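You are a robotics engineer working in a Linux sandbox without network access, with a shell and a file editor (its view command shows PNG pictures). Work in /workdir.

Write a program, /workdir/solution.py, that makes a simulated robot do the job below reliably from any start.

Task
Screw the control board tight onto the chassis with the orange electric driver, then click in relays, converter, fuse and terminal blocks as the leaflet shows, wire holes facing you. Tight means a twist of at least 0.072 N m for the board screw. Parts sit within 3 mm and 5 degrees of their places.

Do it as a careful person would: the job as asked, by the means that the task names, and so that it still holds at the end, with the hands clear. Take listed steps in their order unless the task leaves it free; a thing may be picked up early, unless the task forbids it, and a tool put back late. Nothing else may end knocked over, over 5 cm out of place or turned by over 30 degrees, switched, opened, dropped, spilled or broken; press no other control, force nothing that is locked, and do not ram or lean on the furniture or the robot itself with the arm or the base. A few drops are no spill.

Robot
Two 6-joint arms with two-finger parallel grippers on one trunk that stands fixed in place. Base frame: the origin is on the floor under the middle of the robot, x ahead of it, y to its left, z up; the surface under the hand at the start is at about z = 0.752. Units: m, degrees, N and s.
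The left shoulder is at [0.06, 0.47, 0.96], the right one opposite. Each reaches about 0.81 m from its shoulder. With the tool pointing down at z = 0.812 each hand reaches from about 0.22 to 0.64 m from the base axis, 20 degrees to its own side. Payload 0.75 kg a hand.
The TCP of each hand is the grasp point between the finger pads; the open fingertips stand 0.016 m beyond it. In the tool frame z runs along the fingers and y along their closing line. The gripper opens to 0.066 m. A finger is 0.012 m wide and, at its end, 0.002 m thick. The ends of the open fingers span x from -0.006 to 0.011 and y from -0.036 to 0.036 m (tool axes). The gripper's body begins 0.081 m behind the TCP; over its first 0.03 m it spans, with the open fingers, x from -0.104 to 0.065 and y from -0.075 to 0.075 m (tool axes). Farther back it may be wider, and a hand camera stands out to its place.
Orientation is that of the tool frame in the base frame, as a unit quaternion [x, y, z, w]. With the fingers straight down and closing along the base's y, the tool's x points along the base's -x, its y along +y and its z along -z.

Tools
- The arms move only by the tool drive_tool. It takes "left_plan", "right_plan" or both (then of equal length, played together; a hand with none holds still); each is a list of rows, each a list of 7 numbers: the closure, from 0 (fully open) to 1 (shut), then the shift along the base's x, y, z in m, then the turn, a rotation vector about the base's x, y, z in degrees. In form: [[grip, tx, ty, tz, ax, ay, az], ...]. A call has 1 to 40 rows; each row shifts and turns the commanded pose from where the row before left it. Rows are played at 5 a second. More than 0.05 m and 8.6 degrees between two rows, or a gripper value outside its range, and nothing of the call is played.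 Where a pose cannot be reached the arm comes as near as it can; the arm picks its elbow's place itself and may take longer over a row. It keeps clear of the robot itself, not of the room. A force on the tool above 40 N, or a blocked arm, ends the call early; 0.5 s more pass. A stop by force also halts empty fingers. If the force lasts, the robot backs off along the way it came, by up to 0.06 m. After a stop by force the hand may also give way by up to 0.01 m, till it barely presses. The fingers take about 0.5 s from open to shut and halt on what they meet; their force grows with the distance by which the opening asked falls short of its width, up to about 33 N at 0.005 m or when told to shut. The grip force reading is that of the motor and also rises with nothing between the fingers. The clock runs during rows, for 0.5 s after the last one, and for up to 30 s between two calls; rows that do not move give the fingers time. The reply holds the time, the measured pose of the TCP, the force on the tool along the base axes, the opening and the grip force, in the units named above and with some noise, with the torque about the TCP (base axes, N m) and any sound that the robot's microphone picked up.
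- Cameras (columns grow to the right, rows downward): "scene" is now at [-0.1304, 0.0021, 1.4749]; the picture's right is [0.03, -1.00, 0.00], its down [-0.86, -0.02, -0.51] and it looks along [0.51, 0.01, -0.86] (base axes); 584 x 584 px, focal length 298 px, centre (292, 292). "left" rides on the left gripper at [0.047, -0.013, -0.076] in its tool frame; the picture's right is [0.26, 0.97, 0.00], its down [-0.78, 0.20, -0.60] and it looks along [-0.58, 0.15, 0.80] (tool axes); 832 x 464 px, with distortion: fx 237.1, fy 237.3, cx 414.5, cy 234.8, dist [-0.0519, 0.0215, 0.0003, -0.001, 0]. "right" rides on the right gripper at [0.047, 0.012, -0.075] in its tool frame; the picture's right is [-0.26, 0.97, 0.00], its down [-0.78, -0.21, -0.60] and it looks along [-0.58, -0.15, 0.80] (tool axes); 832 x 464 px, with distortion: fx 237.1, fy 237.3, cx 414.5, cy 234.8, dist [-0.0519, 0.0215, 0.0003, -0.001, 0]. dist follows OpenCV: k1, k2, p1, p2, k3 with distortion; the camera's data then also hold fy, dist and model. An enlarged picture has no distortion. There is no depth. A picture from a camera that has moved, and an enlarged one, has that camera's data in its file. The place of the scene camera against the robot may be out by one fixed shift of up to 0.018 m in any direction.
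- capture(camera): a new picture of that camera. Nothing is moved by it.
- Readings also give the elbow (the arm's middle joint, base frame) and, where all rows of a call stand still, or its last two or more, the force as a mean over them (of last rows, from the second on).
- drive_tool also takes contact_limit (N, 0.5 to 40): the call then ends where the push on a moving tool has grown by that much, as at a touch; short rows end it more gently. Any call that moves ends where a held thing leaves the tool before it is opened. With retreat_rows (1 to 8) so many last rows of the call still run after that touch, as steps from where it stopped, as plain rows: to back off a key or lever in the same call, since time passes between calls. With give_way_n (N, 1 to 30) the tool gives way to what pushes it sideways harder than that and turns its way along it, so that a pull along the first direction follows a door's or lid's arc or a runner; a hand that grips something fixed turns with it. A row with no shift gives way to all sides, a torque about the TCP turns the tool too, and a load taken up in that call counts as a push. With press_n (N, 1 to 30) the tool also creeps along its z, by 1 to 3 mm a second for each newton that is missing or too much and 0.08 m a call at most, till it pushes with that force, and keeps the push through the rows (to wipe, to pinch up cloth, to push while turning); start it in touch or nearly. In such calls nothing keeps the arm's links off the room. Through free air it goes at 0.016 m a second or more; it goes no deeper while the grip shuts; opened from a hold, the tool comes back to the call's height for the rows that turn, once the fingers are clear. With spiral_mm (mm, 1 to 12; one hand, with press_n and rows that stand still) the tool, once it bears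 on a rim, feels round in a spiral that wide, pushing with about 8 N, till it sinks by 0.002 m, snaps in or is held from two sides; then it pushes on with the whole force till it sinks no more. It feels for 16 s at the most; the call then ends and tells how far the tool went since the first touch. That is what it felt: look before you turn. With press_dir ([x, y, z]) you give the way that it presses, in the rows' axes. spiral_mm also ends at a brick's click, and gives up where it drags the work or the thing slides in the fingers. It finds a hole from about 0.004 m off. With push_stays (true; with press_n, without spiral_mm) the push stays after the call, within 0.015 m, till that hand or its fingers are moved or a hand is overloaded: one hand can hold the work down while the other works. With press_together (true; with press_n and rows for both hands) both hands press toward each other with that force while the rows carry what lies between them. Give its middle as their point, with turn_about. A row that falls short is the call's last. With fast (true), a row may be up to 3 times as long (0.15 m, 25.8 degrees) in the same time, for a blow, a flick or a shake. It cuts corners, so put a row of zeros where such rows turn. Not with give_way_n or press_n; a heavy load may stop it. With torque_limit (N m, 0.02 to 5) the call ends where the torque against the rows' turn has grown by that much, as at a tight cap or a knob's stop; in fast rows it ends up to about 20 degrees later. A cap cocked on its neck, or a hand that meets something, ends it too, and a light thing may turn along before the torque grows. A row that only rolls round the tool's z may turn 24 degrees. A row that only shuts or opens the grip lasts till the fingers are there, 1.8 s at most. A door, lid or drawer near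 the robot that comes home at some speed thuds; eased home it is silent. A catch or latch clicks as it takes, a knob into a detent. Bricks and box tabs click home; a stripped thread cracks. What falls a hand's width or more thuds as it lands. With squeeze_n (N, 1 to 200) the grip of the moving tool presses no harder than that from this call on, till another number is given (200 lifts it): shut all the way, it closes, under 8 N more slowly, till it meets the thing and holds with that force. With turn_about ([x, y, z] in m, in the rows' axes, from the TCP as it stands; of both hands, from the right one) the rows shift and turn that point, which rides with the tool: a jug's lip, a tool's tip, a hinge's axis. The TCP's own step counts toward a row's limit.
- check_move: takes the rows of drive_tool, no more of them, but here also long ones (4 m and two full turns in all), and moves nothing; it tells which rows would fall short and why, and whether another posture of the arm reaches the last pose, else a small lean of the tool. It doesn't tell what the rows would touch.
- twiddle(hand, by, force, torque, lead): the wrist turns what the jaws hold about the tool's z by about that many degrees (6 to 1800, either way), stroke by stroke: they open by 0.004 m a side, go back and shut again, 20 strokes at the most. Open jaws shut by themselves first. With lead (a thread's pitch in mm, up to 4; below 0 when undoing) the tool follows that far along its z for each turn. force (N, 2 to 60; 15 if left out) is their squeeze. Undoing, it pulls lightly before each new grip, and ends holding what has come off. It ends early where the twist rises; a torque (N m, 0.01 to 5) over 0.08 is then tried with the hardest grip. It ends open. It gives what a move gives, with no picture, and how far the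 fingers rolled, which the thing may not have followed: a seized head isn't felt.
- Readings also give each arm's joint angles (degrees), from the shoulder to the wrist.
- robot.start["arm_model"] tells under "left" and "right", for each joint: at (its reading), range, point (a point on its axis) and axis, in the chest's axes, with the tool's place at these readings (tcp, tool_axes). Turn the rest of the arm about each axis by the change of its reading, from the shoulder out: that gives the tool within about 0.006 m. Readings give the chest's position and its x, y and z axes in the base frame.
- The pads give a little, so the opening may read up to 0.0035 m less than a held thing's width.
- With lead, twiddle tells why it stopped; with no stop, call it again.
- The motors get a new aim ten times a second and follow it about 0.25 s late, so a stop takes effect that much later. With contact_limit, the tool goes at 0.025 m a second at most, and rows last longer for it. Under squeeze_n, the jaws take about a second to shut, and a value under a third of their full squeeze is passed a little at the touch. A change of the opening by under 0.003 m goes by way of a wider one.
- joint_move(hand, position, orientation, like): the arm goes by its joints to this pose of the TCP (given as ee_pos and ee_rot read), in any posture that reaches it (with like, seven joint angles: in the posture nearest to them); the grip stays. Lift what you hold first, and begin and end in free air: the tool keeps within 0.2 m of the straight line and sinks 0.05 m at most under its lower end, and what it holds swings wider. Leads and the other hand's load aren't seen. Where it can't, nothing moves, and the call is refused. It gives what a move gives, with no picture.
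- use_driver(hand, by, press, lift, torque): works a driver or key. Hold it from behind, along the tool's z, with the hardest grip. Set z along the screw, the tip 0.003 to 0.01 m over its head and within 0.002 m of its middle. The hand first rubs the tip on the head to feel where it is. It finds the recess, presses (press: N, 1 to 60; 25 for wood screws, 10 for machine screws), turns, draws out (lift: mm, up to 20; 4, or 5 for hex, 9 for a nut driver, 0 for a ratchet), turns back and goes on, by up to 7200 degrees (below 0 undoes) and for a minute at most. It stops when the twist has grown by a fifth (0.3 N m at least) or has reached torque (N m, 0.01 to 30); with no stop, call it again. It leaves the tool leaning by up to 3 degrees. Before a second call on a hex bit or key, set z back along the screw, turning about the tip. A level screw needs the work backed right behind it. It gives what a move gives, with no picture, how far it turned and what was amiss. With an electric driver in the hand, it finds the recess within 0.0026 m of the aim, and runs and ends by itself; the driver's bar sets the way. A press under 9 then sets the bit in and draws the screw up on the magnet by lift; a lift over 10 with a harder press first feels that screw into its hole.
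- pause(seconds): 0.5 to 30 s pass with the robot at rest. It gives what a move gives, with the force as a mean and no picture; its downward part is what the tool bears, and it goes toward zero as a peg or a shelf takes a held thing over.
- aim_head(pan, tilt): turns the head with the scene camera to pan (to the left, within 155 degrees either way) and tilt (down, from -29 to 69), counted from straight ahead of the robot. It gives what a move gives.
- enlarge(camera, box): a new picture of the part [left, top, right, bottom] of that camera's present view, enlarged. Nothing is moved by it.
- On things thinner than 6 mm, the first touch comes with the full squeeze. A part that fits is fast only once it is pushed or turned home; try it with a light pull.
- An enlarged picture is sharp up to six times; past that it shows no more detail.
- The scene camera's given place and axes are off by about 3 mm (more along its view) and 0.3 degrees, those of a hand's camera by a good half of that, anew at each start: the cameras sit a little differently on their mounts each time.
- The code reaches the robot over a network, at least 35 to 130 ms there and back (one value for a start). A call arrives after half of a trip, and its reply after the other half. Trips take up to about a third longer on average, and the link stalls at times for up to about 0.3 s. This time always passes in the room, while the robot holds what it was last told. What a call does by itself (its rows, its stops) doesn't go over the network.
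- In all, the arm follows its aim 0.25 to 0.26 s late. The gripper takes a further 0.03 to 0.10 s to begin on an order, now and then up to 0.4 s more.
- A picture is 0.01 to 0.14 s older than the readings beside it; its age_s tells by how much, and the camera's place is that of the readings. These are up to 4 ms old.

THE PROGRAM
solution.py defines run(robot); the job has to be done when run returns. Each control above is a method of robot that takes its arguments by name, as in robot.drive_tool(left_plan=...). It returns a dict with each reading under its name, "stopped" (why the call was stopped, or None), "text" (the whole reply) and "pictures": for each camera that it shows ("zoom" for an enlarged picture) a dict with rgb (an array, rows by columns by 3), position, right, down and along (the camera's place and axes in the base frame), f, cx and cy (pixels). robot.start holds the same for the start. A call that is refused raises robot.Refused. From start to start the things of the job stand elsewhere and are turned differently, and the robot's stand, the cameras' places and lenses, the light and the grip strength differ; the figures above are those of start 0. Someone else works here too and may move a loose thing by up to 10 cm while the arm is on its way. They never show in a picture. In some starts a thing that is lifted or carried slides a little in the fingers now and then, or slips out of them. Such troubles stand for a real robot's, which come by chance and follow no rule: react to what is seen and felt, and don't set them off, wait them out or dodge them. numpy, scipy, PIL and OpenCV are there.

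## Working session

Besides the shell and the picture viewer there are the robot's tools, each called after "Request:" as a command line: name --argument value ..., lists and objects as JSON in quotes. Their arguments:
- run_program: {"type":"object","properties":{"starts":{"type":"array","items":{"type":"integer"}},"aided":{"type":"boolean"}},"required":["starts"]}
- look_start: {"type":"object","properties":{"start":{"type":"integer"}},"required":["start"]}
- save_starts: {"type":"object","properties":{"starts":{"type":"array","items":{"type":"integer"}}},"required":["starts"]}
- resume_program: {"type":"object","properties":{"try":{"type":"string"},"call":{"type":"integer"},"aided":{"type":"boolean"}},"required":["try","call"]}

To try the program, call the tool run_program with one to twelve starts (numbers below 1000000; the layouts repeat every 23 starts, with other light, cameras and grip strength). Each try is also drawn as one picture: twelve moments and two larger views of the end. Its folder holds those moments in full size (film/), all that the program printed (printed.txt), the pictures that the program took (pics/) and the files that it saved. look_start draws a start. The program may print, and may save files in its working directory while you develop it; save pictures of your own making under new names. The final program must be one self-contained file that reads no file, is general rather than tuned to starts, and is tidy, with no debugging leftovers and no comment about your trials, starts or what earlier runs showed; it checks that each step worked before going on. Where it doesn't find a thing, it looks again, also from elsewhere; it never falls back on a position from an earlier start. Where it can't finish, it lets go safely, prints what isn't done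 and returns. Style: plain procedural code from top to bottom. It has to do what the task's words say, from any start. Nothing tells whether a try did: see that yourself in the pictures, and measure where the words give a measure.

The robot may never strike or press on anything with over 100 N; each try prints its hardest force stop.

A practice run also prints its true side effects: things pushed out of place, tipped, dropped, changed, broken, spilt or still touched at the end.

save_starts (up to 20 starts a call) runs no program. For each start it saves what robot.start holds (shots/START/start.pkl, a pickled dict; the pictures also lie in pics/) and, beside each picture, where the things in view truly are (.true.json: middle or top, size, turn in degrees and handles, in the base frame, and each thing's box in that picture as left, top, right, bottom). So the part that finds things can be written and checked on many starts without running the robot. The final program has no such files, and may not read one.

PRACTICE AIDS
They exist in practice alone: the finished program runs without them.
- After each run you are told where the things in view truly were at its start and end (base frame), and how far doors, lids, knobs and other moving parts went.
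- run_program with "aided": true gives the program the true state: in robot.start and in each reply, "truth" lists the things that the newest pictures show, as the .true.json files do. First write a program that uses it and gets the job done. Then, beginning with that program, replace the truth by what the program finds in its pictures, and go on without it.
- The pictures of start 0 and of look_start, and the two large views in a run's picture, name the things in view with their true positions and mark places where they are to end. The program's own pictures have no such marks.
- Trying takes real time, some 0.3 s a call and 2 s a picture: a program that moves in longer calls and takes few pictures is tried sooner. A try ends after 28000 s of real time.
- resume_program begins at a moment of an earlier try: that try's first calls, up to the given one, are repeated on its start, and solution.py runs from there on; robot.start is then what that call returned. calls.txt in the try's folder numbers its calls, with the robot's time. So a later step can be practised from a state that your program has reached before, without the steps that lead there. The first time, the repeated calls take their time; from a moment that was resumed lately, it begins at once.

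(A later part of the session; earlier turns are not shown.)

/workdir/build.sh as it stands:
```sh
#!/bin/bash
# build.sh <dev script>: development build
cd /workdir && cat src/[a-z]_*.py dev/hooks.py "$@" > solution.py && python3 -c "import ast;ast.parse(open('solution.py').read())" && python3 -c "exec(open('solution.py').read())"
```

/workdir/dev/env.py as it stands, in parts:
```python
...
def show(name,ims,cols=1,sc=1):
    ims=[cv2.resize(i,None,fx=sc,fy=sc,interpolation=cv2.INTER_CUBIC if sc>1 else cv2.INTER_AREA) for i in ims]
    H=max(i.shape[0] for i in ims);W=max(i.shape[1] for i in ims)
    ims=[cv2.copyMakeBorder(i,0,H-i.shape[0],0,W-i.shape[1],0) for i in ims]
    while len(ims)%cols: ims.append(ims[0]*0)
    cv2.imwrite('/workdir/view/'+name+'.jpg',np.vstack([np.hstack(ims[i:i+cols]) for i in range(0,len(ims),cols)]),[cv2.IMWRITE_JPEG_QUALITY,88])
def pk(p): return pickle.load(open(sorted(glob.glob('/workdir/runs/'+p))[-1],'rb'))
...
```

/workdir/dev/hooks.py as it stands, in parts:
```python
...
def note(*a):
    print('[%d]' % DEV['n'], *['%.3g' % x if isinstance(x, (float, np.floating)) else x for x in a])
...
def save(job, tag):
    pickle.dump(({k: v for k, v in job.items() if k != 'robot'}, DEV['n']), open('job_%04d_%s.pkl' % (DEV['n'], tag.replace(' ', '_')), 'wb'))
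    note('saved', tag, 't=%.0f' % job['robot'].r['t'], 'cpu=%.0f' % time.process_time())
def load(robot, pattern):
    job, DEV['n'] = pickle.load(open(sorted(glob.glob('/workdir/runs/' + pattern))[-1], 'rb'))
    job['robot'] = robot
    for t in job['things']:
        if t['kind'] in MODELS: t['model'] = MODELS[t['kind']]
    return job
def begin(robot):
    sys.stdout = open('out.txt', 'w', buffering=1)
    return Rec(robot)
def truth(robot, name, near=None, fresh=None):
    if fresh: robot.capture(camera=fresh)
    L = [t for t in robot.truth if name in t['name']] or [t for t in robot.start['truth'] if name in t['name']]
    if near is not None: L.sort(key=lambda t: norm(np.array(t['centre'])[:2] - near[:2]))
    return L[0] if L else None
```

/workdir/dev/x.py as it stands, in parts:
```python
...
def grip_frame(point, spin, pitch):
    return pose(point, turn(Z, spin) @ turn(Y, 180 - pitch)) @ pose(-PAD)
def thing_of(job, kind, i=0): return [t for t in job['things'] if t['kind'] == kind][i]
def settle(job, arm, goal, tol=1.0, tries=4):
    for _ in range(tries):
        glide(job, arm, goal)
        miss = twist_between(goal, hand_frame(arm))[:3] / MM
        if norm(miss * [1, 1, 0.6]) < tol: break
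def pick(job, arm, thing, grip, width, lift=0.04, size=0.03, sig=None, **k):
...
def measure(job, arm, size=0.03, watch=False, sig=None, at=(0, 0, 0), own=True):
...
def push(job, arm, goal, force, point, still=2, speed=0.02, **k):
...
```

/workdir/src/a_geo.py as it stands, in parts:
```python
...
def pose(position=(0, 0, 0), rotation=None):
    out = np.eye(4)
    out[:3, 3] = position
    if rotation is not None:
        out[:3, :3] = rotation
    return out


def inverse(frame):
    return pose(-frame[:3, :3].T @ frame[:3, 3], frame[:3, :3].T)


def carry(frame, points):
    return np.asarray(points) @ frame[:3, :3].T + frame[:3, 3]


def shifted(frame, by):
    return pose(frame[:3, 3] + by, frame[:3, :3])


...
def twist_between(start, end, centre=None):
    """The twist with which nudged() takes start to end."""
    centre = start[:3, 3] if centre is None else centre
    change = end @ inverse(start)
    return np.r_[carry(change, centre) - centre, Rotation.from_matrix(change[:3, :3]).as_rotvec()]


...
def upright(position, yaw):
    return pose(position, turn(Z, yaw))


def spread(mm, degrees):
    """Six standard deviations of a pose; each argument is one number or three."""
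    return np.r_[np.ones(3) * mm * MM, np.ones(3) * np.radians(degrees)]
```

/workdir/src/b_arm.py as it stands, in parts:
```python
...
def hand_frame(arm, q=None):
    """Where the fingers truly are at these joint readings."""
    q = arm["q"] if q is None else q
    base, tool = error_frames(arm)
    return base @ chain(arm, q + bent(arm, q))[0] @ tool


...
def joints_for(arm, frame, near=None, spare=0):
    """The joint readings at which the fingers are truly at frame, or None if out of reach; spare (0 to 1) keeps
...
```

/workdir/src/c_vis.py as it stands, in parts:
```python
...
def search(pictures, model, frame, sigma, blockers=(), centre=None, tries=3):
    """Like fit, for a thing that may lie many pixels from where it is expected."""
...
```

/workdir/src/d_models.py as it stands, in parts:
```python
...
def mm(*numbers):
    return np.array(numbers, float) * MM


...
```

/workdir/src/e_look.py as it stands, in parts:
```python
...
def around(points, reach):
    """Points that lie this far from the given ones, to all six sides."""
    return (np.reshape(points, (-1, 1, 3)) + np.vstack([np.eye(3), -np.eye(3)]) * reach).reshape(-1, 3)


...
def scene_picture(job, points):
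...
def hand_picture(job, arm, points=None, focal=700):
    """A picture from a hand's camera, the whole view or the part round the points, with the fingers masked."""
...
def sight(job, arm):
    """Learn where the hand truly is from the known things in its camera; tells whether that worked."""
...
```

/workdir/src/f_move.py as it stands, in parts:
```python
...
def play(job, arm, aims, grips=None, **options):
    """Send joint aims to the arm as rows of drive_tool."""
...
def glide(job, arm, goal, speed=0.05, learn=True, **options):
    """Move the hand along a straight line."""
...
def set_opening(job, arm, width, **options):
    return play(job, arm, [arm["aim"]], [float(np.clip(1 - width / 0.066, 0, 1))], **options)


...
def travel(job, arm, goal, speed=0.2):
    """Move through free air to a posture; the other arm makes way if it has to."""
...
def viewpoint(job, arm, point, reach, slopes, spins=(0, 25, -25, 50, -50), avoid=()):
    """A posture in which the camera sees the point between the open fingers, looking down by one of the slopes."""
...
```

```bash
cd /workdir; cat runs/016*/out.txt | cut -c1-220
```

```text
[181] push [-0. -0. -3.] [ 0.93  0.36 -0.01 -0.2  -0.35  0.71] [ 1.  -1.3  1.9]
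[182]     [0.493, -0.15, 0.77] -24 [('way bar (green end pushed', 0.005), ('electric cross screwdrive', -59.0)] [0.04, -0.19, 0.0] [1.0, -1.3, 1.9] 208
[183] [ 0.71  0.09 -3.26 -0.27 -0.31  0.71]
[184]     [0.493, -0.15, 0.77] -83 [('way bar (green end pushed', 0.005), ('electric cross screwdrive', -117.5)] [0.1, -0.25, 0.0] [0.0, -0.4, 2.2] 209
[185] [ 0.8  -0.02 -3.35 -0.28 -0.31  0.7 ]
[186]     [0.493, -0.15, 0.77] -121 [('way bar (green end pushed', 0.005), ('electric cross screwdrive', -156.1)] [0.05, -0.24, -0.02] [0.1, -0.4, 1.9] 210
[187] push [-0. -0. -7.] [ 0.86 -0.58 -0.67 -0.23 -0.26  0.27] [ 0.9 -0.5  5.6]
[188]     [0.493, -0.15, 0.769] -29 [('way bar (green end pushed', 0.005), ('electric cross screwdrive', -425.3)] [0.15, -0.25, 0.01] [0.9, -0.5, 5.6] 212
[189] [ 0.22 -0.45 -4.49 -0.26 -0.15  0.26]
[190]     [0.493, -0.15, 0.769] 28 [('way bar (green end pushed', 0.005), ('electric cross screwdrive', -728.8)] [0.17, -0.42, -0.01] [1.7, 0.1, 5.3] 213
[191] [-0.24 -0.76 -5.03 -0.33 -0.06  0.24]
[192]     [0.493, -0.15, 0.768] 146 [('way bar (green end pushed', 0.005), ('electric cross screwdrive', -973.2)] [0.21, -0.42, 0.03] [0.9, 1.7, 5.3] 214
[193] push [-0.  -0.  -8.5] [-0.5  -0.98 -2.45 -0.13  0.14 -0.  ] [1.4 1.7 3.4]
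[194]     [0.493, -0.15, 0.768] -84 [('way bar (green end pushed', 0.005), ('electric cross screwdrive', -1201.1)] [0.19, -0.34, 0.01] [1.4, 1.7, 3.4] 216
[195] [-0.86 -1.14 -5.76 -0.13  0.18  0.06]
[196]     [0.493, -0.15, 0.767] 139 [('way bar (green end pushed', 0.005), ('electric cross screwdrive', -1338.6)] [0.2, -0.35, 0.05] [1.8, 2.9, 2.7] 218
[197] [-1.42 -1.19 -6.21 -0.15  0.31 -0.01]
[198]     [0.493, -0.15, 0.767] 26 [('way bar (green end pushed', 0.005), ('electric cross screwdrive', -1451.7)] [0.21, -0.34, 0.04] [2.0, 1.0, 1.2] 219
[199] push [ -0.  -0. -10.] [-1.61 -1.65 -3.5  -0.43  0.16  0.15] [2.1 1.2 0.7]
[200]     [0.493, -0.15, 0.767] -88 [('way bar (green end pushed', 0.005), ('electric cross screwdrive', -1566.2)] [0.35, -0.41, -0.01] [2.1, 1.2, 0.7] 221
[201] [-1.67 -1.58 -6.51 -0.43  0.13  0.19]
[202]     [0.493, -0.15, 0.767] -88 [('way bar (green end pushed', 0.005), ('electric cross screwdrive', -1566.3)] [0.26, -0.32, -0.01] [2.6, 1.6, 2.1] 222
[203] [-1.7  -1.85 -6.5  -0.5   0.15  0.19]
[204]     [0.493, -0.15, 0.767] -88 [('way bar (green end pushed', 0.005), ('electric cross screwdrive', -1566.3)] [0.19, -0.31, 0.01] [1.6, 1.7, 2.8] 223
[205] [-1.82 -1.9  -6.56 -0.52  0.17  0.17]
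[206]     [0.493, -0.15, 0.767] -88 [('way bar (green end pushed', 0.005), ('electric cross screwdrive', -1566.3)] [0.27, -0.33, -0.01] [1.9, 1.3, 1.8] 224
[207] [-1.93 -2.01 -6.65 -0.52  0.18  0.17]
[208]     [0.493, -0.15, 0.767] -121 [('way bar (green end pushed', 0.005), ('electric cross screwdrive', -1599.3)] [0.21, -0.35, -0.02] [2.0, 0.2, 1.4] 226
[209] push [ -0.  -0. -11.] [-2.31 -1.85 -3.83 -0.35  0.42  0.03] [1.4 0.8 4.5]
[210]     [0.493, -0.15, 0.766] 98 [('way bar (green end pushed', 0.005), ('electric cross screwdrive', -1740.9)] [0.16, -0.04, -0.01] [1.4, 0.8, 4.5] 228
[211] [-2.39 -2.01 -7.02 -0.35  0.42  0.02]
[212]     [0.493, -0.15, 0.766] 25 [('way bar (green end pushed', 0.005), ('electric cross screwdrive', -1814.5)] [0.17, -0.19, -0.02] [2.0, 1.8, 3.2] 229
[213] [-2.37 -2.06 -7.23 -0.34  0.42  0.03]
[214]     [0.493, -0.15, 0.766] -71 [('way bar (green end pushed', 0.005), ('electric cross screwdrive', -1910.4)] [0.23, -0.31, -0.01] [2.2, 2.8, 2.0] 230
[215] [-2.45 -2.06 -7.47 -0.31  0.42  0.04]
[216]     [0.493, -0.15, 0.766] -124 [('way bar (green end pushed', 0.005), ('electric cross screwdrive', -1963.2)] [0.18, -0.27, -0.01] [0.7, 1.6, 4.3] 231
[217] [-2.5  -2.13 -7.56 -0.3   0.43  0.02]
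[218]     [0.493, -0.15, 0.766] 164 [('way bar (green end pushed', 0.005), ('electric cross screwdrive', -2034.7)] [0.2, -0.24, 0.01] [1.4, 1.8, 4.5] 233
[219] push [ -0.  -0. -10.] [ 0.23 -0.13  0.23 -0.84 -0.81  1.15] [-0.3 -0.1 12.9]
[220]     [0.493, -0.15, 0.766] -55 [('way bar (green end pushed', 0.005), ('electric cross screwdrive', -2433.2)] [-0.1, -0.16, 0.0] [-0.3, -0.1, 12.9] 235
[221] [ 0.11 -0.25 -8.42 -0.91 -0.77  1.23]
[222]     [0.493, -0.15, 0.765] -55 [('way bar (green end pushed', 0.005), ('electric cross screwdrive', -2649.4)] [0.05, -0.06, 0.43] [0.1, -0.8, 11.7] 236
[223] [-0.16 -0.22 -8.78 -0.85 -0.69  1.16]
[224]     [0.493, -0.15, 0.766] -55 [('way bar (green end pushed', 0.005), ('electric cross screwdrive', -2894.2)] [0.01, -0.1, 0.14] [-0.8, 0.4, 9.1] 237
[225] [-0.01 -0.07 -8.23 -0.95 -0.84  1.35]
[226]     [0.493, -0.15, 0.765] -55 [('way bar (green end pushed', 0.005), ('electric cross screwdrive', -3150.4)] [-0.06, -0.17, 0.06] [-0.4, 0.0, 13.2] 238
[227] [-0.8  -0.19 -9.45 -0.95 -0.66  1.26]
[228]     [0.493, -0.15, 0.766] -56 [('way bar (green end pushed', 0.005), ('electric cross screwdrive', -3358.6)] [0.08, -0.13, 0.44] [0.4, 0.4, 8.9] 239
[229] [-0.97 -0.17 -9.71 -0.91 -0.6   1.2 ]
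[230]     [0.493, -0.15, 0.766] -56 [('way bar (green end pushed', 0.005), ('electric cross screwdrive', -3613.3)] [0.1, -0.48, 0.05] [1.6, 0.8, 8.9] 240
[231] [-1.02  0.04 -9.13 -0.94 -0.67  1.28]
[232]     [0.493, -0.15, 0.766] -56 [('way bar (green end pushed', 0.005), ('electric cross screwdrive', -3871.2)] [0.0, -0.24, 0.05] [-0.1, -0.1, 12.2] 242
[233] push [ -0.  -0. -12.] [-0.86 -0.42 -2.65 -0.37  0.09  0.42] [-1.5  1.  13.8]
[234]     [0.493, -0.15, 0.766] -62 [('way bar (green end pushed', 0.005), ('electric cross screwdrive', -4194.7)] [-0.27, 0.28, 0.11] [-1.5, 1.0, 13.8] 244
[235] [ -1.03  -0.7  -10.77  -0.26   0.27   0.18]
[236]     [0.493, -0.15, 0.766] -67 [('way bar (green end pushed', 0.005), ('electric cross screwdrive', -4436.9)] [0.1, -0.09, 0.2] [0.3, 0.1, 8.2] 246
[237] [ -0.9   -0.65 -10.44  -0.28   0.19   0.26]
[238]     [0.493, -0.15, 0.766] -75 [('way bar (green end pushed', 0.005), ('electric cross screwdrive', -4697.5)] [0.1, -0.11, 0.03] [0.6, 0.3, 11.4] 247
[239] [ -1.67  -0.94 -11.81  -0.31   0.4    0.16]
[240]     [0.493, -0.15, 0.765] -82 [('way bar (green end pushed', 0.005), ('electric cross screwdrive', -4906.0)] [0.18, 0.01, 0.38] [0.0, 0.9, 9.1] 248
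[241] [ -1.85  -1.09 -12.17  -0.27   0.45   0.1 ]
[242]     [0.493, -0.15, 0.766] -86 [('way bar (green end pushed', 0.005), ('electric cross screwdrive', -5171.5)] [0.01, -0.09, 0.06] [-0.3, 0.1, 7.0] 249
[243] [ -1.77  -0.9  -11.79  -0.35   0.31   0.29]
[244]     [0.493, -0.15, 0.765] -92 [('way bar (green end pushed', 0.005), ('electric cross screwdrive', -5421.3)] [-0.11, 0.07, 0.03] [-1.6, -0.4, 9.5] 250
[245] [ -2.51  -1.34 -13.08  -0.32   0.57   0.08]
[246]     [0.493, -0.15, 0.765] -97 [('way bar (green end pushed', 0.005), ('electric cross screwdrive', -5640.5)] [0.17, 0.02, 0.37] [0.1, 1.1, 8.5] 251
[247] glide miss [-1.34 -0.15 -2.02 -0.39  0.25 -0.02] [ 1.6  0.8 -5.8]
```

```bash
cd /workdir; cat > dev/e12.py <<'E'

def run(robot):
    robot=begin(robot);job=load(robot,'013*/job*board.pkl');L,R=job['arms']
    board=thing_of(job,'board')
    p=min([t for t in job['things'] if t['kind']=='blue relay'],key=lambda t:-t['frame'][1,3])
    seat=board['frame']@pose(mm(48.3,56.3,2))
    best=None
    for pitch in range(0,60,5):
        for spin in (0,90,180,270):
            for flip in (0,180):
                g=grip_frame(mm(0,0,24),spin,pitch);s=seat@upright(0*Z,flip);q=[joints_for(L,f@g,spare=1) for f in (p['frame'],s,shifted(s,Z*.04))]
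                if best is None and all(x is not None for x in q): best=g,s;note(spin,pitch,flip,q[0],q[1])
    g,seat=best;rim=shifted(seat,Z*.008)
    pick(job,L,p,g,0.028,0.05,0.03)
    measure(job,L,0.03,at=mm(0,0,17))
    travel(job,L,joints_for(L,shifted(rim,Z*.03)@inverse(L['hold'])))
    travel(job,R,viewpoint(job,R,rim[:3,3],0.2,(30,40,22)));sight(job,R)
    glide(job,L,shifted(rim,Z*.005)@inverse(L['hold']));sight(job,L)
    measure(job,L,0.03,True,at=mm(0,0,12))
    settle(job,L,shifted(rim,Z*.003)@inverse(L['hold']),0.7)
    f=measure(job,L,0.03,True,at=mm(0,0,12));note('rim',twist_between(rim,f)/spread(1,1));save(job,'over')
    for off in ((0,0),(0.8,0),(0,0.8),(-1.3,0),(0,-1.3),(2,0),(0,2),(0,0)):
        o=mm(*off,0)
        settle(job,L,shifted(rim,o+Z*.002)@inverse(L['hold']),0.7,2)
        push(job,L,shifted(rim,o-Z*.003)@inverse(L['hold']),-Z*.01,rim[:3,3])
        note('OFF',off,twist_between(rim,hand_frame(L)@L['hold'])/spread(1,1))
    f=measure(job,L,0.03,True,at=mm(0,0,12));note('rim',twist_between(rim,f)/spread(1,1))
    if f[2,3]<rim[2,3]-0.0015:
        for F in (0.01,3,6,9,12,16,20):
            r=push(job,L,seat@inverse(L['hold']),-Z*F,rim[:3,3])
            f=measure(job,L,0.03,True,at=mm(0,0,12));note('seat',F,twist_between(seat,f)/spread(1,1),truth(robot,'blue relay',seat[:3,3])['foot_top_z'])
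        for F in (2,5):
            r=push(job,L,hand_frame(L),Z*F,rim[:3,3])
            f=measure(job,L,0.03,True,at=mm(0,0,12));note('pull',F,twist_between(seat,f)/spread(1,1),truth(robot,'blue relay',seat[:3,3])['foot_top_z'])
E
./build.sh dev/x.py dev/e12.py
```

```text
(no output)
```

Request:
resume_program --try "013_start0" --call 113 --aided true

```text
start 0: the program ran to its end; ended at 231 s after 90 calls; force stops 0; side effects: mount relay is still touched; picture: runs/017_start0/film.png
truly, at the start (base frame, m): control board middle [0.374, 0.239, 0.775], turned -86.0 degrees; board screw middle [0.487, -0.31, 0.75], turned 18.0 degrees; board screw middle [0.313, -0.168, 0.75], turned 0.0 degrees; board screw middle [0.329, -0.235, 0.75], turned 98.0 degrees; board screw middle [0.499, -0.431, 0.75], turned 150.0 degrees; blue relay middle [0.425, 0.432, 0.757], turned 49.0 degrees; yellow relay middle [0.588, 0.327, 0.761], turned -63.0 degrees; yellow relay middle [0.499, 0.501, 0.757], turned -95.0 degrees; blue relay middle [0.273, -0.005, 0.757], turned 63.0 degrees; white converter middle [0.594, 0.108, 0.749], turned 131.0 degrees; red fuse carrier middle [0.702, 0.248, 0.753], turned -32.0 degrees; grey terminal block middle [0.561, -0.081, 0.751], turned -171.0 degrees; green terminal block middle [0.376, -0.221, 0.751], turned 4.0 degrees; orange terminal block middle [0.589, -0.192, 0.751], turned -65.0 degrees; control chassis middle [0.43, -0.05, 0.765], turned -90.0 degrees; electric cross screwdriver middle [0.574, -0.338, 0.899], turned -90.0 degrees
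truly, at the end (base frame, m): control board middle [0.431, -0.051, 0.793], turned -91.0 degrees; blue relay middle [0.479, 0.005, 0.806], turned -90.0 degrees; yellow relay middle [0.588, 0.327, 0.761], turned -63.0 degrees; yellow relay middle [0.499, 0.501, 0.757], turned -95.0 degrees; blue relay middle [0.273, -0.005, 0.757], turned 63.0 degrees; white converter middle [0.594, 0.108, 0.749], turned 131.0 degrees; red fuse carrier middle [0.702, 0.248, 0.753], turned -32.0 degrees; grey terminal block middle [0.561, -0.081, 0.751], turned -171.0 degrees; green terminal block middle [0.376, -0.221, 0.751], turned 4.0 degrees; orange terminal block middle [0.589, -0.192, 0.751], turned -65.0 degrees; control chassis middle [0.43, -0.05, 0.765], turned -90.0 degrees; electric cross screwdriver middle [0.574, -0.338, 0.899], turned -90.0 degrees; board rest middle [0.374, 0.239, 0.75], turned -86.0 degrees; leaflet middle [0.768, -0.014, 0.873], turned -80.0 degrees; terminal tray middle [0.415, -0.37, 0.744], turned -90.0 degrees; relay tray middle [0.55, 0.295, 0.744], turned -89.0 degrees
```

```bash
cd /workdir; grep -v " pin " runs/017*/out.txt | cut -c1-200
```

```text
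[113] 0 15 0 [  -9.14   30.89  105.81    7.68   57.06 -155.09] [-51.01  62.68  35.09  10.45  73.38 -54.54]
[115] sight left 115 1 True [ 0.24  0.44 -0.46 -0.13  0.01 -0.08]
[117] thing 120 0.902 [-0.11  0.1   0.33 -0.07 -0.11 -0.18]
[119] glide miss [ 0.59 -0.08 -1.85  0.04 -0.13  0.29] [ 0.1 -0.2  1.6]
[120] glide miss [-1.47 -0.73 -0.33 -0.07  0.44  0.19] [ 1.4  0.3 -2. ]
[121] glide miss [ 0.42  0.17  0.67  0.02 -0.12  0.19] [ 1.6  0.2 -1.6]
[122] opening 19.9 33.4 [ 1.2   0.02  0.9  -0.12 -0.47  0.07]
[123] glide miss [ 2.36 -0.82  0.78 -0.31 -0.3   0.01] [-0.6  0.  -2.3]
[125] load 74 0.851 in hand [ 2.08  0.28 -0.34 -0.87  0.25 -0.07] origin [ 1.24 -1.94 -0.2 ]
[128] sight right 687 0.767 True [ 0.4   0.37 -0.04  0.03  0.02  0.07]
[129] glide miss [-0.65  0.17 -1.2   0.19  0.35 -0.1 ] [-1.3  1.5  0.3]
[130] sight left 370 0.727 True [ 0.33  0.27 -0.21  0.02  0.04 -0.08]
[133] load 121 0.89 in hand [ 0.67  0.07  2.68  1.29 -1.11 -0.16] origin [ 0.5  -0.54 -2.78]
[134] glide miss [ 0.49 -0.55  1.01 -0.07  0.08  0.12] [-3.8  5.9  0.2]
[135] glide miss [-0.04 -0.24 -1.84  0.1   0.    0.13] [ 5.3 -6.4 -1. ]
[136] glide miss [ 0.11 -0.31 -1.73  0.02 -0.07  0.11] [ 0.8 -1.  -1.6]
[137] glide miss [-0.49  0.26 -0.47  0.02  0.11  0.13] [ 4.5 -6.2 -1.8]
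[140] load 113 0.831 in hand [-0.15  0.07  0.36  0.14 -0.05 -0.24] origin [ 0.25 -0.02 -0.31]
[140] rim [-0.25  0.28  2.17 -0.15  0.02  0.35]
[140] saved over t=172 cpu=2
[141] glide miss [ 0.7  -1.07  1.6  -0.23 -0.06  0.13] [-3.6  5.  -0.8]
[142] glide miss [ 0.18 -0.1   0.12 -0.07 -0.15 -0.16] [ 0.4 -0.5 -1.2]
[143] push [-0.   -0.   -0.01] [ 0.67 -0.89  2.51 -0.31 -0.08  0.19] [-4.2  3.5  3. ]
[143] OFF (0, 0) [ 0.67 -0.91 -0.49 -0.31 -0.08  0.19]
[144] glide miss [-0.08 -0.65 -2.56 -0.18 -0.06 -0.03] [ 2.5 -3.7  1. ]
[145] glide miss [-0.13 -0.41  3.52  0.05 -0.05 -0.21] [-3.3  4.  -0.4]
[146] push [-0.   -0.   -0.01] [-0.65 -0.01  0.54  0.05 -0.02 -0.01] [ 1.1 -2.5  7.5]
[146] OFF (0.8, 0) [ 0.16 -0.01 -2.46  0.05 -0.02 -0.01]
[147] glide miss [-0.24 -0.19 -3.3   0.02  0.06 -0.02] [ 6.6 -8.4 -4.7]
[148] glide miss [ 0.75 -1.55  6.56 -0.25 -0.25  0.11] [-1.2  1.3 -1.4]
[149] push [-0.   -0.   -0.01] [ 0.75 -1.61  1.51 -0.27 -0.16  0.2 ] [ 0.9 -1.7  6.2]
[149] OFF (0, 0.8) [ 0.75 -0.83 -1.5  -0.27 -0.16  0.2 ]
[150] glide miss [1.04 0.31 0.4  0.05 0.08 0.01] [ 5.6 -5.8 -1.2]
[151] glide miss [0.98 0.29 0.71 0.02 0.09 0.01] [ 5.1 -6.1 -0.8]
[152] push [-0.   -0.   -0.01] [ 1.22  0.03  2.65 -0.31 -0.4   0.15] [ 5.1 -6.1 -0.4]
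[152] OFF (-1.3, 0) [-0.06  0.01 -0.36 -0.31 -0.4   0.15]
[153] glide miss [-0.39  1.24 -2.38 -0.15 -0.06 -0.03] [-4.2  7.  -0.4]
[154] glide miss [-0.06  0.96 -2.3   0.25  0.13 -0.1 ] [-3.1  5.4 -1.6]
[155] push [-0.   -0.   -0.01] [ 0.25  0.91  1.03  0.29  0.04 -0.07] [-6.7  8.2  7. ]
[155] OFF (0, -1.3) [ 0.24 -0.38 -1.97  0.29  0.04 -0.07]
[156] glide miss [ 0.58 -1.79  4.46 -0.45  0.01 -0.02] [ 4.2 -5.3 -1.3]
[157] glide miss [ 0.46 -1.2   0.42 -0.39 -0.06 -0.14] [ 5.6 -6.  -0.8]
[158] push [-0.   -0.   -0.01] [-0.82 -0.88 -0.45 -0.14 -0.15 -0.17] [ 3.1 -2.7 10.1]
[158] OFF (2, 0) [ 1.19 -0.9  -3.45 -0.14 -0.15 -0.17]
[159] glide miss [-0.49 -1.05 -0.47 -0.17  0.09  0.09] [ 8.3 -9.6 -3.9]
[160] glide miss [-0.64 -0.91 -0.37 -0.31 -0.06  0.05] [ 8.1 -9.2 -3.2]
[161] push [-0.   -0.   -0.01] [-0.22 -1.15  1.62 -0.3  -0.17  0.04] [ 0.5 -1.7  1.2]
[161] OFF (0, 2) [-0.22  0.84 -1.39 -0.3  -0.17  0.04]
[162] glide miss [-0.24  0.93 -4.37  0.04 -0.01  0.07] [-1.9  3.6 -2.4]
[163] glide miss [-0.15  0.9  -4.49  0.05 -0.03 -0.01] [ 0.  -0.1  1.2]
[164] push [-0.   -0.   -0.01] [-0.18  0.79  0.55  0.29  0.13  0.13] [-3.2  5.6  1.7]
[164] OFF (0, 0) [-0.18  0.8  -2.45  0.29  0.13  0.13]
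[167] load 69 0.852 in hand [-0.29  0.22  1.07  0.21  0.73  0.24] origin [ 0.17  0.17 -0.96]
[167] rim [ 0.06  0.88 -3.23  0.14  0.84 -0.16]
[168] push [-0.   -0.   -0.01] [ 0.01  0.83  4.88  0.18  0.09 -0.06] [ 2.1 -3.2 -2.3]
[171] load 67 0.807 in hand [ 0.02 -0.02 -0.01  0.04  0.01 -0.06] origin [-0.03 -0.05  0.01]
[171] seat 0.01 [ 0.28  0.6   4.99  0.1   0.01 -0.04] [0.779, 0.814]
   # 172 drive_tool {'heard': 'snap'}
[172] push [-0. -0. -3.] [ 0.19  0.73  0.02  0.14 -0.23 -0.03] [ 2.5 -2.7 12.7]
[175] load 68 0.861 in hand [ 0.13 -0.11 -0.21  0.12  0.18  0.18] origin [-0.27 -0.15  0.17]
[175] seat 3 [-0.06  0.42  0.35  0.05 -0.07 -0.25] [0.774, 0.81]
[176] push [-0. -0. -6.] [ 0.11  0.44  0.12  0.3   0.05 -0.06] [-0.5 -0.6 12.1]
[179] load 70 0.897 in hand [ 0.14 -0.09 -0.25  0.03  0.25  0.02] origin [-0.32 -0.11  0.21]
[179] seat 6 [-0.21  0.06  0.69  0.24  0.26 -0.1 ] [0.774, 0.81]
[180] push [-0. -0. -9.] [-0.77  0.73  0.85 -0.11 -0.12  0.04] [ 2.2 -2.5 -2. ]
[183] load 70 0.897 in hand [-0.29  0.17  0.49 -0.14 -0.34  0.01] origin [ 0.58  0.24 -0.4 ]
[183] seat 9 [-0.02  1.    0.52  0.02 -0.49  0.08] [0.774, 0.81]
[184] push [ -0.  -0. -12.] [-0.01  0.64  0.12  0.16  0.09  0.1 ] [ 0.9 -1.4 15.6]
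[187] load 63 0.818 in hand [ 0.02  0.03 -0.02  0.01 -0.01 -0.1 ] origin [-0.02  0.01  0.02]
[187] seat 12 [0.06 0.69 0.08 0.16 0.02 0.16] [0.774, 0.81]
[188] push [ -0.  -0. -16.] [-0.06  0.74  0.03 -0.11 -0.1  -0.1 ] [ 5.3 -5.5 16.3]
[191] load 69 0.92 in hand [ 0.02 -0.02 -0.05 -0.01  0.08  0.05] origin [-0.07 -0.01  0.04]
[191] seat 16 [ 0.01  0.78  0.29 -0.09 -0.05 -0.14] [0.774, 0.81]
[192] push [ -0.  -0. -20.] [-0.06  0.64 -0.    0.11 -0.18  0.03] [ 4.  -4.6 22.9]
[195] load 64 0.821 in hand [-0.03  0.01  0.04  0.05  0.03  0.06] origin [ 0.02 -0.01 -0.03]
[195] seat 20 [ 0.06  0.77  0.07  0.08 -0.15 -0.04] [0.774, 0.81]
[196] push [0. 0. 2.] [ 0.09  0.23  3.51  0.07 -0.06  0.05] [ 1.6 -1.6 -3.8]
[199] load 58 0.674 in hand [ 0.02 -0.   -0.05 -0.07  0.02 -0.03] origin [-0.04  0.03  0.04]
[199] pull 2 [-0.08  0.82  3.56  0.21 -0.21  0.07] [0.778, 0.813]
[200] push [0. 0. 5.] [ 2.1  -1.5  10.16 -0.37 -0.5  -0.31] [ 5.  -6.1 -3.2]
[203] load 71 0.542 in hand [-0.17 -0.1  -1.24 -1.24 -2.22  0.51] origin [0.96 0.56 1.28]
[203] pull 5 [ 2.97 -0.24 15.12  1.16 -2.95 -0.45] [0.788, 0.823]
```

```bash
cd /workdir; cat > dev/e13.py <<'E'

def run(robot):
    robot=begin(robot);job=load(robot,'015*/job_0180*.pkl');L,R=job['arms']
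    h=carry(thing_of(job,'chassis')['frame'],mm(63,-100,19.6))
    top=h+Z*.0085;seat=upright(top,35);z=top[2]-0.003
    for i in range(30):
        r=push(job,R,shifted(seat,Z*(z-top[2]))@inverse(R['hold']),-Z*(3 if i==0 else 7),top,0)
        f=hand_frame(R)@R['hold'];z=f[2,3]-0.0003;tq=r['right_ft_torque'];note('DRV',twist_between(seat,f)/spread(1,1),tq,r['t'])
        if tq[2]>0.15: break
    glide(job,R,shifted(hand_frame(R),Z*.03),learn=False);robot.capture(camera='scene');note(truth(robot,'shaft')['now'])
    d=R['load'];home=d['frame']
    travel(job,R,joints_for(R,shifted(home,Z*.09)@inverse(R['hold'])),0.12)
    glide(job,R,shifted(home,Z*.07)@inverse(R['hold']));sight(job,R)
    measure(job,R,0.13,at=mm(0,0,100))
    settle(job,R,shifted(home,Z*.068)@inverse(R['hold']))
    glide(job,R,shifted(home,Z*.04)@inverse(R['hold']),learn=False)
    glide(job,R,shifted(home,Z*.0)@inverse(R['hold']),learn=False)
    set_opening(job,R,0.066);R['load']=None
    glide(job,R,shifted(hand_frame(R),-hand_frame(R)[:3,2]*.06));save(job,'back')
    board=thing_of(job,'board')
    pics=[scene_picture(job,around(board['frame'][:3,3],0.14)),hand_picture(job,L,around(board['frame'][:3,3],0.1))]
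    r=search(pics,board['model'],board['frame'],spread(1,.5));board['frame']=r['frame']
    p=min([t for t in job['things'] if t['kind']=='blue relay'],key=lambda t:-t['frame'][1,3])
    seat=board['frame']@pose(mm(48.3,56.3,2))
    best=None
    for pitch in range(30,60,5):
        for spin in (0,90,180,270):
            for flip in (0,180):
                g=grip_frame(mm(0,0,24),spin,pitch);s=seat@upright(0*Z,flip);q=[joints_for(L,f@g,spare=1) for f in (p['frame'],s,shifted(s,Z*.04))]
                if best is None and all(x is not None for x in q): best=g,s;note(spin,pitch,flip,q[0],q[1])
    g,seat=best;rim=shifted(seat,Z*.008)
    pick(job,L,p,g,0.028,0.05,0.03)
    measure(job,L,0.03,at=mm(0,0,17))
    travel(job,L,joints_for(L,shifted(rim,Z*.03)@inverse(L['hold'])))
    travel(job,R,viewpoint(job,R,rim[:3,3],0.2,(30,40,22)));sight(job,R)
    glide(job,L,shifted(rim,Z*.008)@inverse(L['hold']));sight(job,L)
    measure(job,L,0.03,True,at=mm(0,0,12));job['seat']=seat;save(job,'over')
    for off in ((0,0),(1,0),(0,1),(-1.6,0),(0,-1.6),(2.4,0),(0,2.4),(2,2)):
        o=mm(*off,0)
        glide(job,L,shifted(rim,o+Z*.008)@inverse(L['hold']),learn=False)
        glide(job,L,shifted(rim,o+Z*.003)@inverse(L['hold']),learn=False)
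        a=twist_between(rim,hand_frame(L)@L['hold'])/spread(1,1)
        if off==(2,2): break
        push(job,L,shifted(rim,o-Z*.002)@inverse(L['hold']),-Z*1.5,rim[:3,3])
        note('OFF',off,a[:3],twist_between(rim,hand_frame(L)@L['hold'])/spread(1,1),L['force'])
    r=play(job,L,[L['aim']]*20,press_n=14,press_dir=[0,0,-1],spiral_mm=4);note('SP',r['t'],r['text'][:400].replace('\n','|'),L['force'])
    f=measure(job,L,0.03,True,at=mm(0,0,12));note('SEAT',twist_between(seat,f)/spread(1,1))
    hand_picture(job,R,around(carry(board['frame'],mm(48.3,19,8)),0.02),1400)
E
./build.sh dev/x.py dev/e13.py
```

```text
(no output)
```

Request:
resume_program --try "015_start0" --call 180 --aided true

```text
start 0: the program ran to its end; ended at 308 s after 72 calls; force stops 0; side effects: mount relay is still touched; picture: runs/018_start0/film.png
truly, at the start (base frame, m): control board middle [0.374, 0.239, 0.775], turned -86.0 degrees; board screw middle [0.487, -0.31, 0.75], turned 18.0 degrees; board screw middle [0.313, -0.168, 0.75], turned 0.0 degrees; board screw middle [0.329, -0.235, 0.75], turned 98.0 degrees; board screw middle [0.499, -0.431, 0.75], turned 150.0 degrees; blue relay middle [0.425, 0.432, 0.757], turned 49.0 degrees; yellow relay middle [0.588, 0.327, 0.761], turned -63.0 degrees; yellow relay middle [0.499, 0.501, 0.757], turned -95.0 degrees; blue relay middle [0.273, -0.005, 0.757], turned 63.0 degrees; white converter middle [0.594, 0.108, 0.749], turned 131.0 degrees; red fuse carrier middle [0.702, 0.248, 0.753], turned -32.0 degrees; grey terminal block middle [0.561, -0.081, 0.751], turned -171.0 degrees; green terminal block middle [0.376, -0.221, 0.751], turned 4.0 degrees; orange terminal block middle [0.589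, -0.192, 0.751], turned -65.0 degrees; control chassis middle [0.43, -0.05, 0.765], turned -90.0 degrees; electric cross screwdriver middle [0.574, -0.338, 0.899], turned -90.0 degrees
truly, at the end (base frame, m): control board middle [0.429, -0.049, 0.785], turned -90.0 degrees; board screw middle [0.493, -0.15, 0.766], turned -42.0 degrees; board screw middle [0.313, -0.168, 0.75], turned 0.0 degrees; board screw middle [0.329, -0.235, 0.75], turned 98.0 degrees; blue relay middle [0.477, 0.007, 0.793], turned -91.0 degrees; yellow relay middle [0.588, 0.327, 0.761], turned -63.0 degrees; yellow relay middle [0.499, 0.501, 0.757], turned -95.0 degrees; blue relay middle [0.273, -0.005, 0.757], turned 63.0 degrees; white converter middle [0.594, 0.108, 0.749], turned 131.0 degrees; red fuse carrier middle [0.702, 0.248, 0.753], turned -32.0 degrees; grey terminal block middle [0.561, -0.081, 0.751], turned -171.0 degrees; green terminal block middle [0.376, -0.221, 0.751], turned 4.0 degrees; orange terminal block middle [0.589, -0.192, 0.751], turned -65.0 degrees; control chassis middle [0.43, -0.05, 0.765], turned -90.0 degrees; board rest middle [0.374, 0.239, 0.75], turned -86.0 degrees; way bar (green end pushed in: it drives in; red: o middle [0.569, -0.339, 0.848], slid to 0.005 (shut -0.005, open 0.005)
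truly, parts that move: way bar (green end pushed in: it drives in; red: o slides from -5 (shut) to 5 (open) mm: 5 at the start, 5 to 5 on the way, 5 at the end; electric cross screwdriver shaft turns from 0 (shut) to 360 (open) degrees: -0 at the start, -2423.2 to -0 on the way, -2423.1 at the end
```

```bash
cd /workdir; grep -v " pin \| push " runs/018*/out.txt | cut -c1-300
```

```text
[181] DRV [ 0.76  0.1  -3.02 -0.25 -0.34  0.73] [-0.14, 0.06, 0.01] 207
[182] DRV [ 1.32 -0.11 -3.31 -0.19 -0.45  0.52] [0.2, -0.36, 0.03] 209
[183] DRV [ 0.17 -0.25 -3.77 -0.21 -0.12  0.27] [0.31, -0.44, 0.06] 210
[184] DRV [ 0.35 -0.84 -4.81 -0.17 -0.21  0.52] [0.03, -0.16, 0.01] 212
[185] DRV [ 0.41 -0.58 -5.2  -0.16 -0.16  0.44] [0.03, -0.24, -0.04] 213
[186] DRV [ 0.28 -0.48 -5.82 -0.24 -0.31  0.35] [0.0, -0.04, 0.02] 215
[187] DRV [ 0.47 -0.53 -6.4  -0.15 -0.24  0.23] [-0.07, 0.06, 0.04] 216
[188] DRV [ 0.73 -0.3  -7.03 -0.14 -0.25  0.23] [-0.21, 0.25, 0.01] 217
[189] DRV [ 0.48 -0.05 -7.69 -0.11 -0.21  0.25] [-0.06, 0.03, 0.02] 219
[190] DRV [ 1.06 -0.38 -7.59 -0.75 -0.65  1.09] [0.19, -0.09, 0.49] 220
[191] glide miss [-0.72 -1.74 -2.23 -0.29  0.08 -0.1 ] [ 0.2  0.9 -5.1]
[192] -2.42e+03
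[194] glide miss [-0.12  0.15 -0.08  0.03 -0.06  0.08] [-0.3  0.4 -2.9]
[195] sight right 0 0 False [ 0.  0. -0. -0. -0. -0.]
[197] load 141 0.723 in hand [ 0.    0.17 -0.41  0.43  0.88  0.22] origin [-2.86 -0.02  0.25]
[198] glide miss [ 0.54  0.   -0.42  0.19  0.    0.  ] [ 0.9  1.  -2.3]
[199] glide miss [ 0.91  0.68  0.51  0.11  0.08 -0.  ] [-0.3  0.4 -1.1]
[200] glide miss [ 0.08 -0.31 -0.16  0.01 -0.11  0.21] [-1.  -0.8 -1.1]
[202] glide miss [ 1.6   0.86  6.18  0.22 -0.64  0.16] [ 2.8  0.9 -1.5]
[202] saved back t=236 cpu=1
[204] 0 30 0 [ -12.46   39.37   93.82   12.47   74.72 -159.74] [-55.13  54.32  55.54  28.13  56.12 -70.13]
[206] sight left 79 0.782 True [-0.07  0.49 -0.32 -0.09 -0.1   0.12]
[208] thing 118 0.874 [-0.18  0.07  0.36  0.15 -0.03 -0.29]
[210] glide miss [ 1.03 -0.06 -1.22 -0.02 -0.11  0.16] [-0.3 -0.4  1.1]
[211] glide miss [-1.08  0.38  1.09 -0.02  0.42  0.11] [ 2.3 -0.3 -2.7]
[212] glide miss [-0.58  0.1   0.2   0.06  0.25  0.05] [-1.4  0.6  1.5]
[213] opening 19.7 33.2 [-0.45 -0.05  0.04  0.1   0.13  0.27]
[214] glide miss [ 3.68 -0.53  1.33  0.11 -0.13  0.28] [ 0.4  1.1 -1.7]
[216] load 62 0.721 in hand [ 2.1   0.23 -0.54 -1.56 -1.68 -0.77] origin [ 0.63 -1.39 -0.6 ]
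[219] sight right 629 0.722 True [ 0.1   0.1   0.01 -0.06 -0.01  0.06]
[220] glide miss [-0.09  0.06 -1.57 -0.46  0.   -0.19] [ 0.4 -0.7  0.2]
[221] sight left 374 0.693 True [ 0.25 -0.21  0.04  0.04  0.05 -0.08]
[224] load 78 0.729 in hand [-0.09  0.01  0.74  0.3   0.64  0.59] origin [ 0.16  0.03 -0.58]
[224] saved over t=265 cpu=2
[225] glide miss [-0.04 -0.28 -0.34 -0.09  0.06 -0.14] [-2.8  3.9  0.7]
[226] glide miss [-0.47  0.03 -1.17  0.02  0.22 -0.01] [ 0.2 -0.5  1.5]
[227] OFF (0, 0) [-0.61  0.04  1.83] [ 0.26  0.33 -1.38 -0.02 -0.05 -0.15] [-2.2  1.9  5.4]
[228] glide miss [-0.07  0.   -0.27 -0.06  0.3  -0.01] [ 1.  -1.4 -2.3]
[229] glide miss [-0.02  0.44 -1.17 -0.09  0.04 -0.05] [-1.  -1.   0.7]
[230] OFF (1, 0) [0.96 0.38 1.83] [ 1.29 -0.02 -1.06  0.02 -0.   -0.1 ] [-3.6  5.5  5.4]
[231] glide miss [ 0.42 -0.27 -0.72 -0.06  0.09 -0.05] [ 2.8 -3.5 -1.4]
[232] glide miss [-0.8   0.06 -1.7   0.07  0.41  0.13] [-0.4  0.4  0.8]
[233] OFF (0, 1) [-1.06  1.11  1.3 ] [-0.1   0.93 -1.96 -0.03 -0.15 -0.15] [-1.4  0.   7.1]
[234] glide miss [1.29 1.28 0.04 0.01 0.32 0.23] [ 0.7 -0.6 -2.4]
[235] glide miss [ 1.49  0.91 -2.49  0.09  0.2  -0.01] [ 0.2 -0.5  1.3]
[236] OFF (-1.6, 0) [-0.24  0.97  0.51] [-0.24  0.62 -1.35  0.17  0.01 -0.01] [-1.   1.5  5.8]
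[237] glide miss [-0.42  0.27  0.23 -0.44  0.23 -0.09] [ 0.3  0.  -2.3]
[238] glide miss [ 0.27  0.85 -0.65 -0.02  0.11 -0.02] [-3.3  4.3 -0.8]
[239] OFF (0, -1.6) [ 0.2  -0.76  2.35] [ 1.29 -2.39 -0.38 -0.37 -0.17  0.12] [-1.6  1.3  5.4]
[240] glide miss [ 0.05 -0.67  0.43 -0.44  0.18  0.09] [-0.9 -0.2 -1.6]
[241] glide miss [ 0.59 -0.06 -1.16 -0.12  0.08  0.18] [-0.2  0.2  0.5]
[242] OFF (2.4, 0) [ 2.93 -0.13  1.84] [ 3.73 -0.34 -0.21  0.13 -0.46 -0.35] [ 0.2 -0.6  8.4]
[243] glide miss [ 1.07  0.19  0.25 -0.06 -0.03 -0.17] [ 3.6 -5.5 -1.8]
[244] glide miss [ 0.2   0.69 -0.73 -0.01 -0.06  0.19] [ 0.1 -0.5  0.3]
[245] OFF (0, 2.4) [0.23 3.08 2.27] [-0.49  0.77 -1.08 -0.1  -0.24 -0.17] [-1.3  0.6  3.1]
[246] glide miss [-1.37 -1.25  0.54 -0.29 -0.09 -0.21] [-0.1  0.1 -2.5]
[247] glide miss [-0.43 -0.6   0.03 -0.14 -0.14 -0.05] [-3.2  4.5  0.3]
   # 248 drive_tool {'stopped': 'stopped in row 20 (left hand): it sank and bears again, or is held from two sides; the commanded pose is now the measured one', 'the left tool went since the first touch': [-0.0041, 0.0002, -0.0065], 'heard': 'snap', 'stopped in row 20 (left hand)': 'it sank and bear
[248] SP 308 t: 307.9|left_ee_pos: [0.477, 0.0109, 0.8117]|left_ee_rot: [-0.017, 0.967, -0.022, 0.253]|left_contact_force: [-1.4, 0.9, 2.6]|left_mean force: [0.29, -0.19, 8.05]|left_ft_torque: [-0.05, 0.01, -0.04]|left_opening: 0.0197|left_finger_force: 33.4|left_joint angles: [54.8, 52.5, 0.0, 59.0
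[251] load 51 0.927 in hand [-0.29  0.02  0.47  1.49  0.62 -0.07] origin [ 0.22 -0.56 -0.23]
[251] SEAT [-0.12 -0.13  1.64 -2.21 -0.9  -0.66]
```

```bash
cd /workdir; ls runs/018*/pics | tail -4; ls runs/018*/ | tail; python3 - <<'E'
exec(open('dev/env.py').read())
f=sorted(glob.glob('runs/018*/pics/*.png'))[-1];g=sorted(glob.glob('runs/018*/sk_0224*'))+sorted(glob.glob('runs/018*/sk_0216*'))
show('a',[cv2.imread(x) for x in [f]+g],3,0.6)
E
```

```text
291_zoom.json
291_zoom.png
292_zoom.json
292_zoom.png
sk_0216_008.jpg
sk_0219_009.jpg
sk_0221_010.jpg
sk_0224_011.jpg
sk_0224_012.jpg
sk_0224_013.jpg
sk_0251_014.jpg
sk_0251_015.jpg
sk_0251_016.jpg
solution.py
```

View /workdir/view/a.jpg

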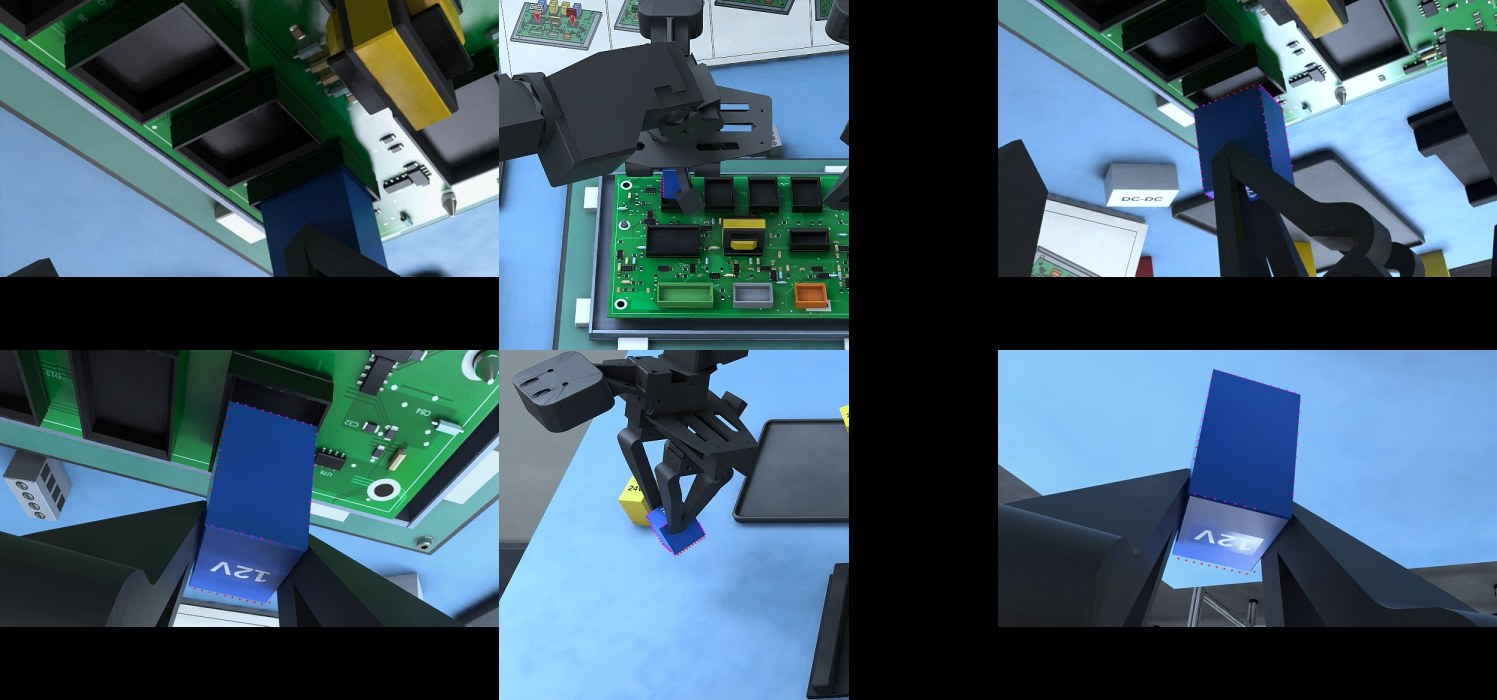

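```bash
cd /workdir; python3 - <<'E'
exec(open('dev/env.py').read())
ims=[]
for s in (2,11):
    d=pk('010_start%d/pano.pkl'%s);im=d['big']['rgb'][:,:,::-1];print(im.shape,d['big']['f'],d['big']['position']);ims.append(im)
show('a',ims,1,0.62)
import collections
names=collections.defaultdict(list)
for f in glob.glob('shots/*/pics/*.true.json'):
    T=json.load(open(f));T=T if isinstance(T,list) else T['things']
    for t in T:
        if 'foot_top_z' in t: names[t['name']].append((tuple(t['foot_top_z']),t.get('tilt'),tuple(t['size'])))
for k,v in names.items(): print(k,collections.Counter(v).most_common(6))
E
```

```text
(1168, 2920, 3) 1402.8 [-0.12  0.    1.49]
(1168, 2336, 3) 1395.0 [-0.12 -0.    1.49]
control board [(((0.76, 0.79), 0, (0.22, 0.15, 0.03)), 69)]
board screw [(((0.74, 0.76), 0, (0.009, 0.009, 0.02)), 210), (((0.744, 0.764), 0, (0.009, 0.009, 0.02)), 21), (((0.74, 0.755), 81, (0.009, 0.009, 0.02)), 3), (((0.739, 0.761), 13, (0.009, 0.009, 0.02)), 3)]
blue relay [(((0.74, 0.775), 0, (0.021, 0.028, 0.035)), 99), (((0.744, 0.779), 0, (0.021, 0.028, 0.035)), 39)]
yellow relay [(((0.74, 0.775), 0, (0.021, 0.028, 0.035)), 81), (((0.744, 0.779), 0, (0.021, 0.028, 0.035)), 57)]
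white converter [(((0.74, 0.758), 0, (0.04, 0.025, 0.018)), 48), (((0.744, 0.762), 0, (0.04, 0.025, 0.018)), 21)]
red fuse carrier [(((0.74, 0.766), 0, (0.028, 0.012, 0.026)), 60), (((0.744, 0.77), 0, (0.028, 0.012, 0.026)), 9)]
grey terminal block [(((0.74, 0.762), 0, (0.026, 0.014, 0.022)), 69)]
green terminal block [(((0.74, 0.762), 0, (0.04, 0.014, 0.022)), 66), (((0.744, 0.766), 0, (0.04, 0.014, 0.022)), 3)]
orange terminal block [(((0.74, 0.762), 0, (0.02, 0.014, 0.022)), 60), (((0.744, 0.766), 0, (0.02, 0.014, 0.022)), 6)]
electric cross screwdriver [(((0.832, 0.966), 0, (0.042, 0.042, 0.134)), 54)]
control chassis [(((0.752, 0.779), 0, (0.25, 0.17, 0.027)), 60)]
relay tray [(((0.74, 0.749), 0, (0.26, 0.125, 0.009)), 27)]
terminal tray [(((0.74, 0.749), 0, (0.23, 0.08, 0.009)), 24)]
```

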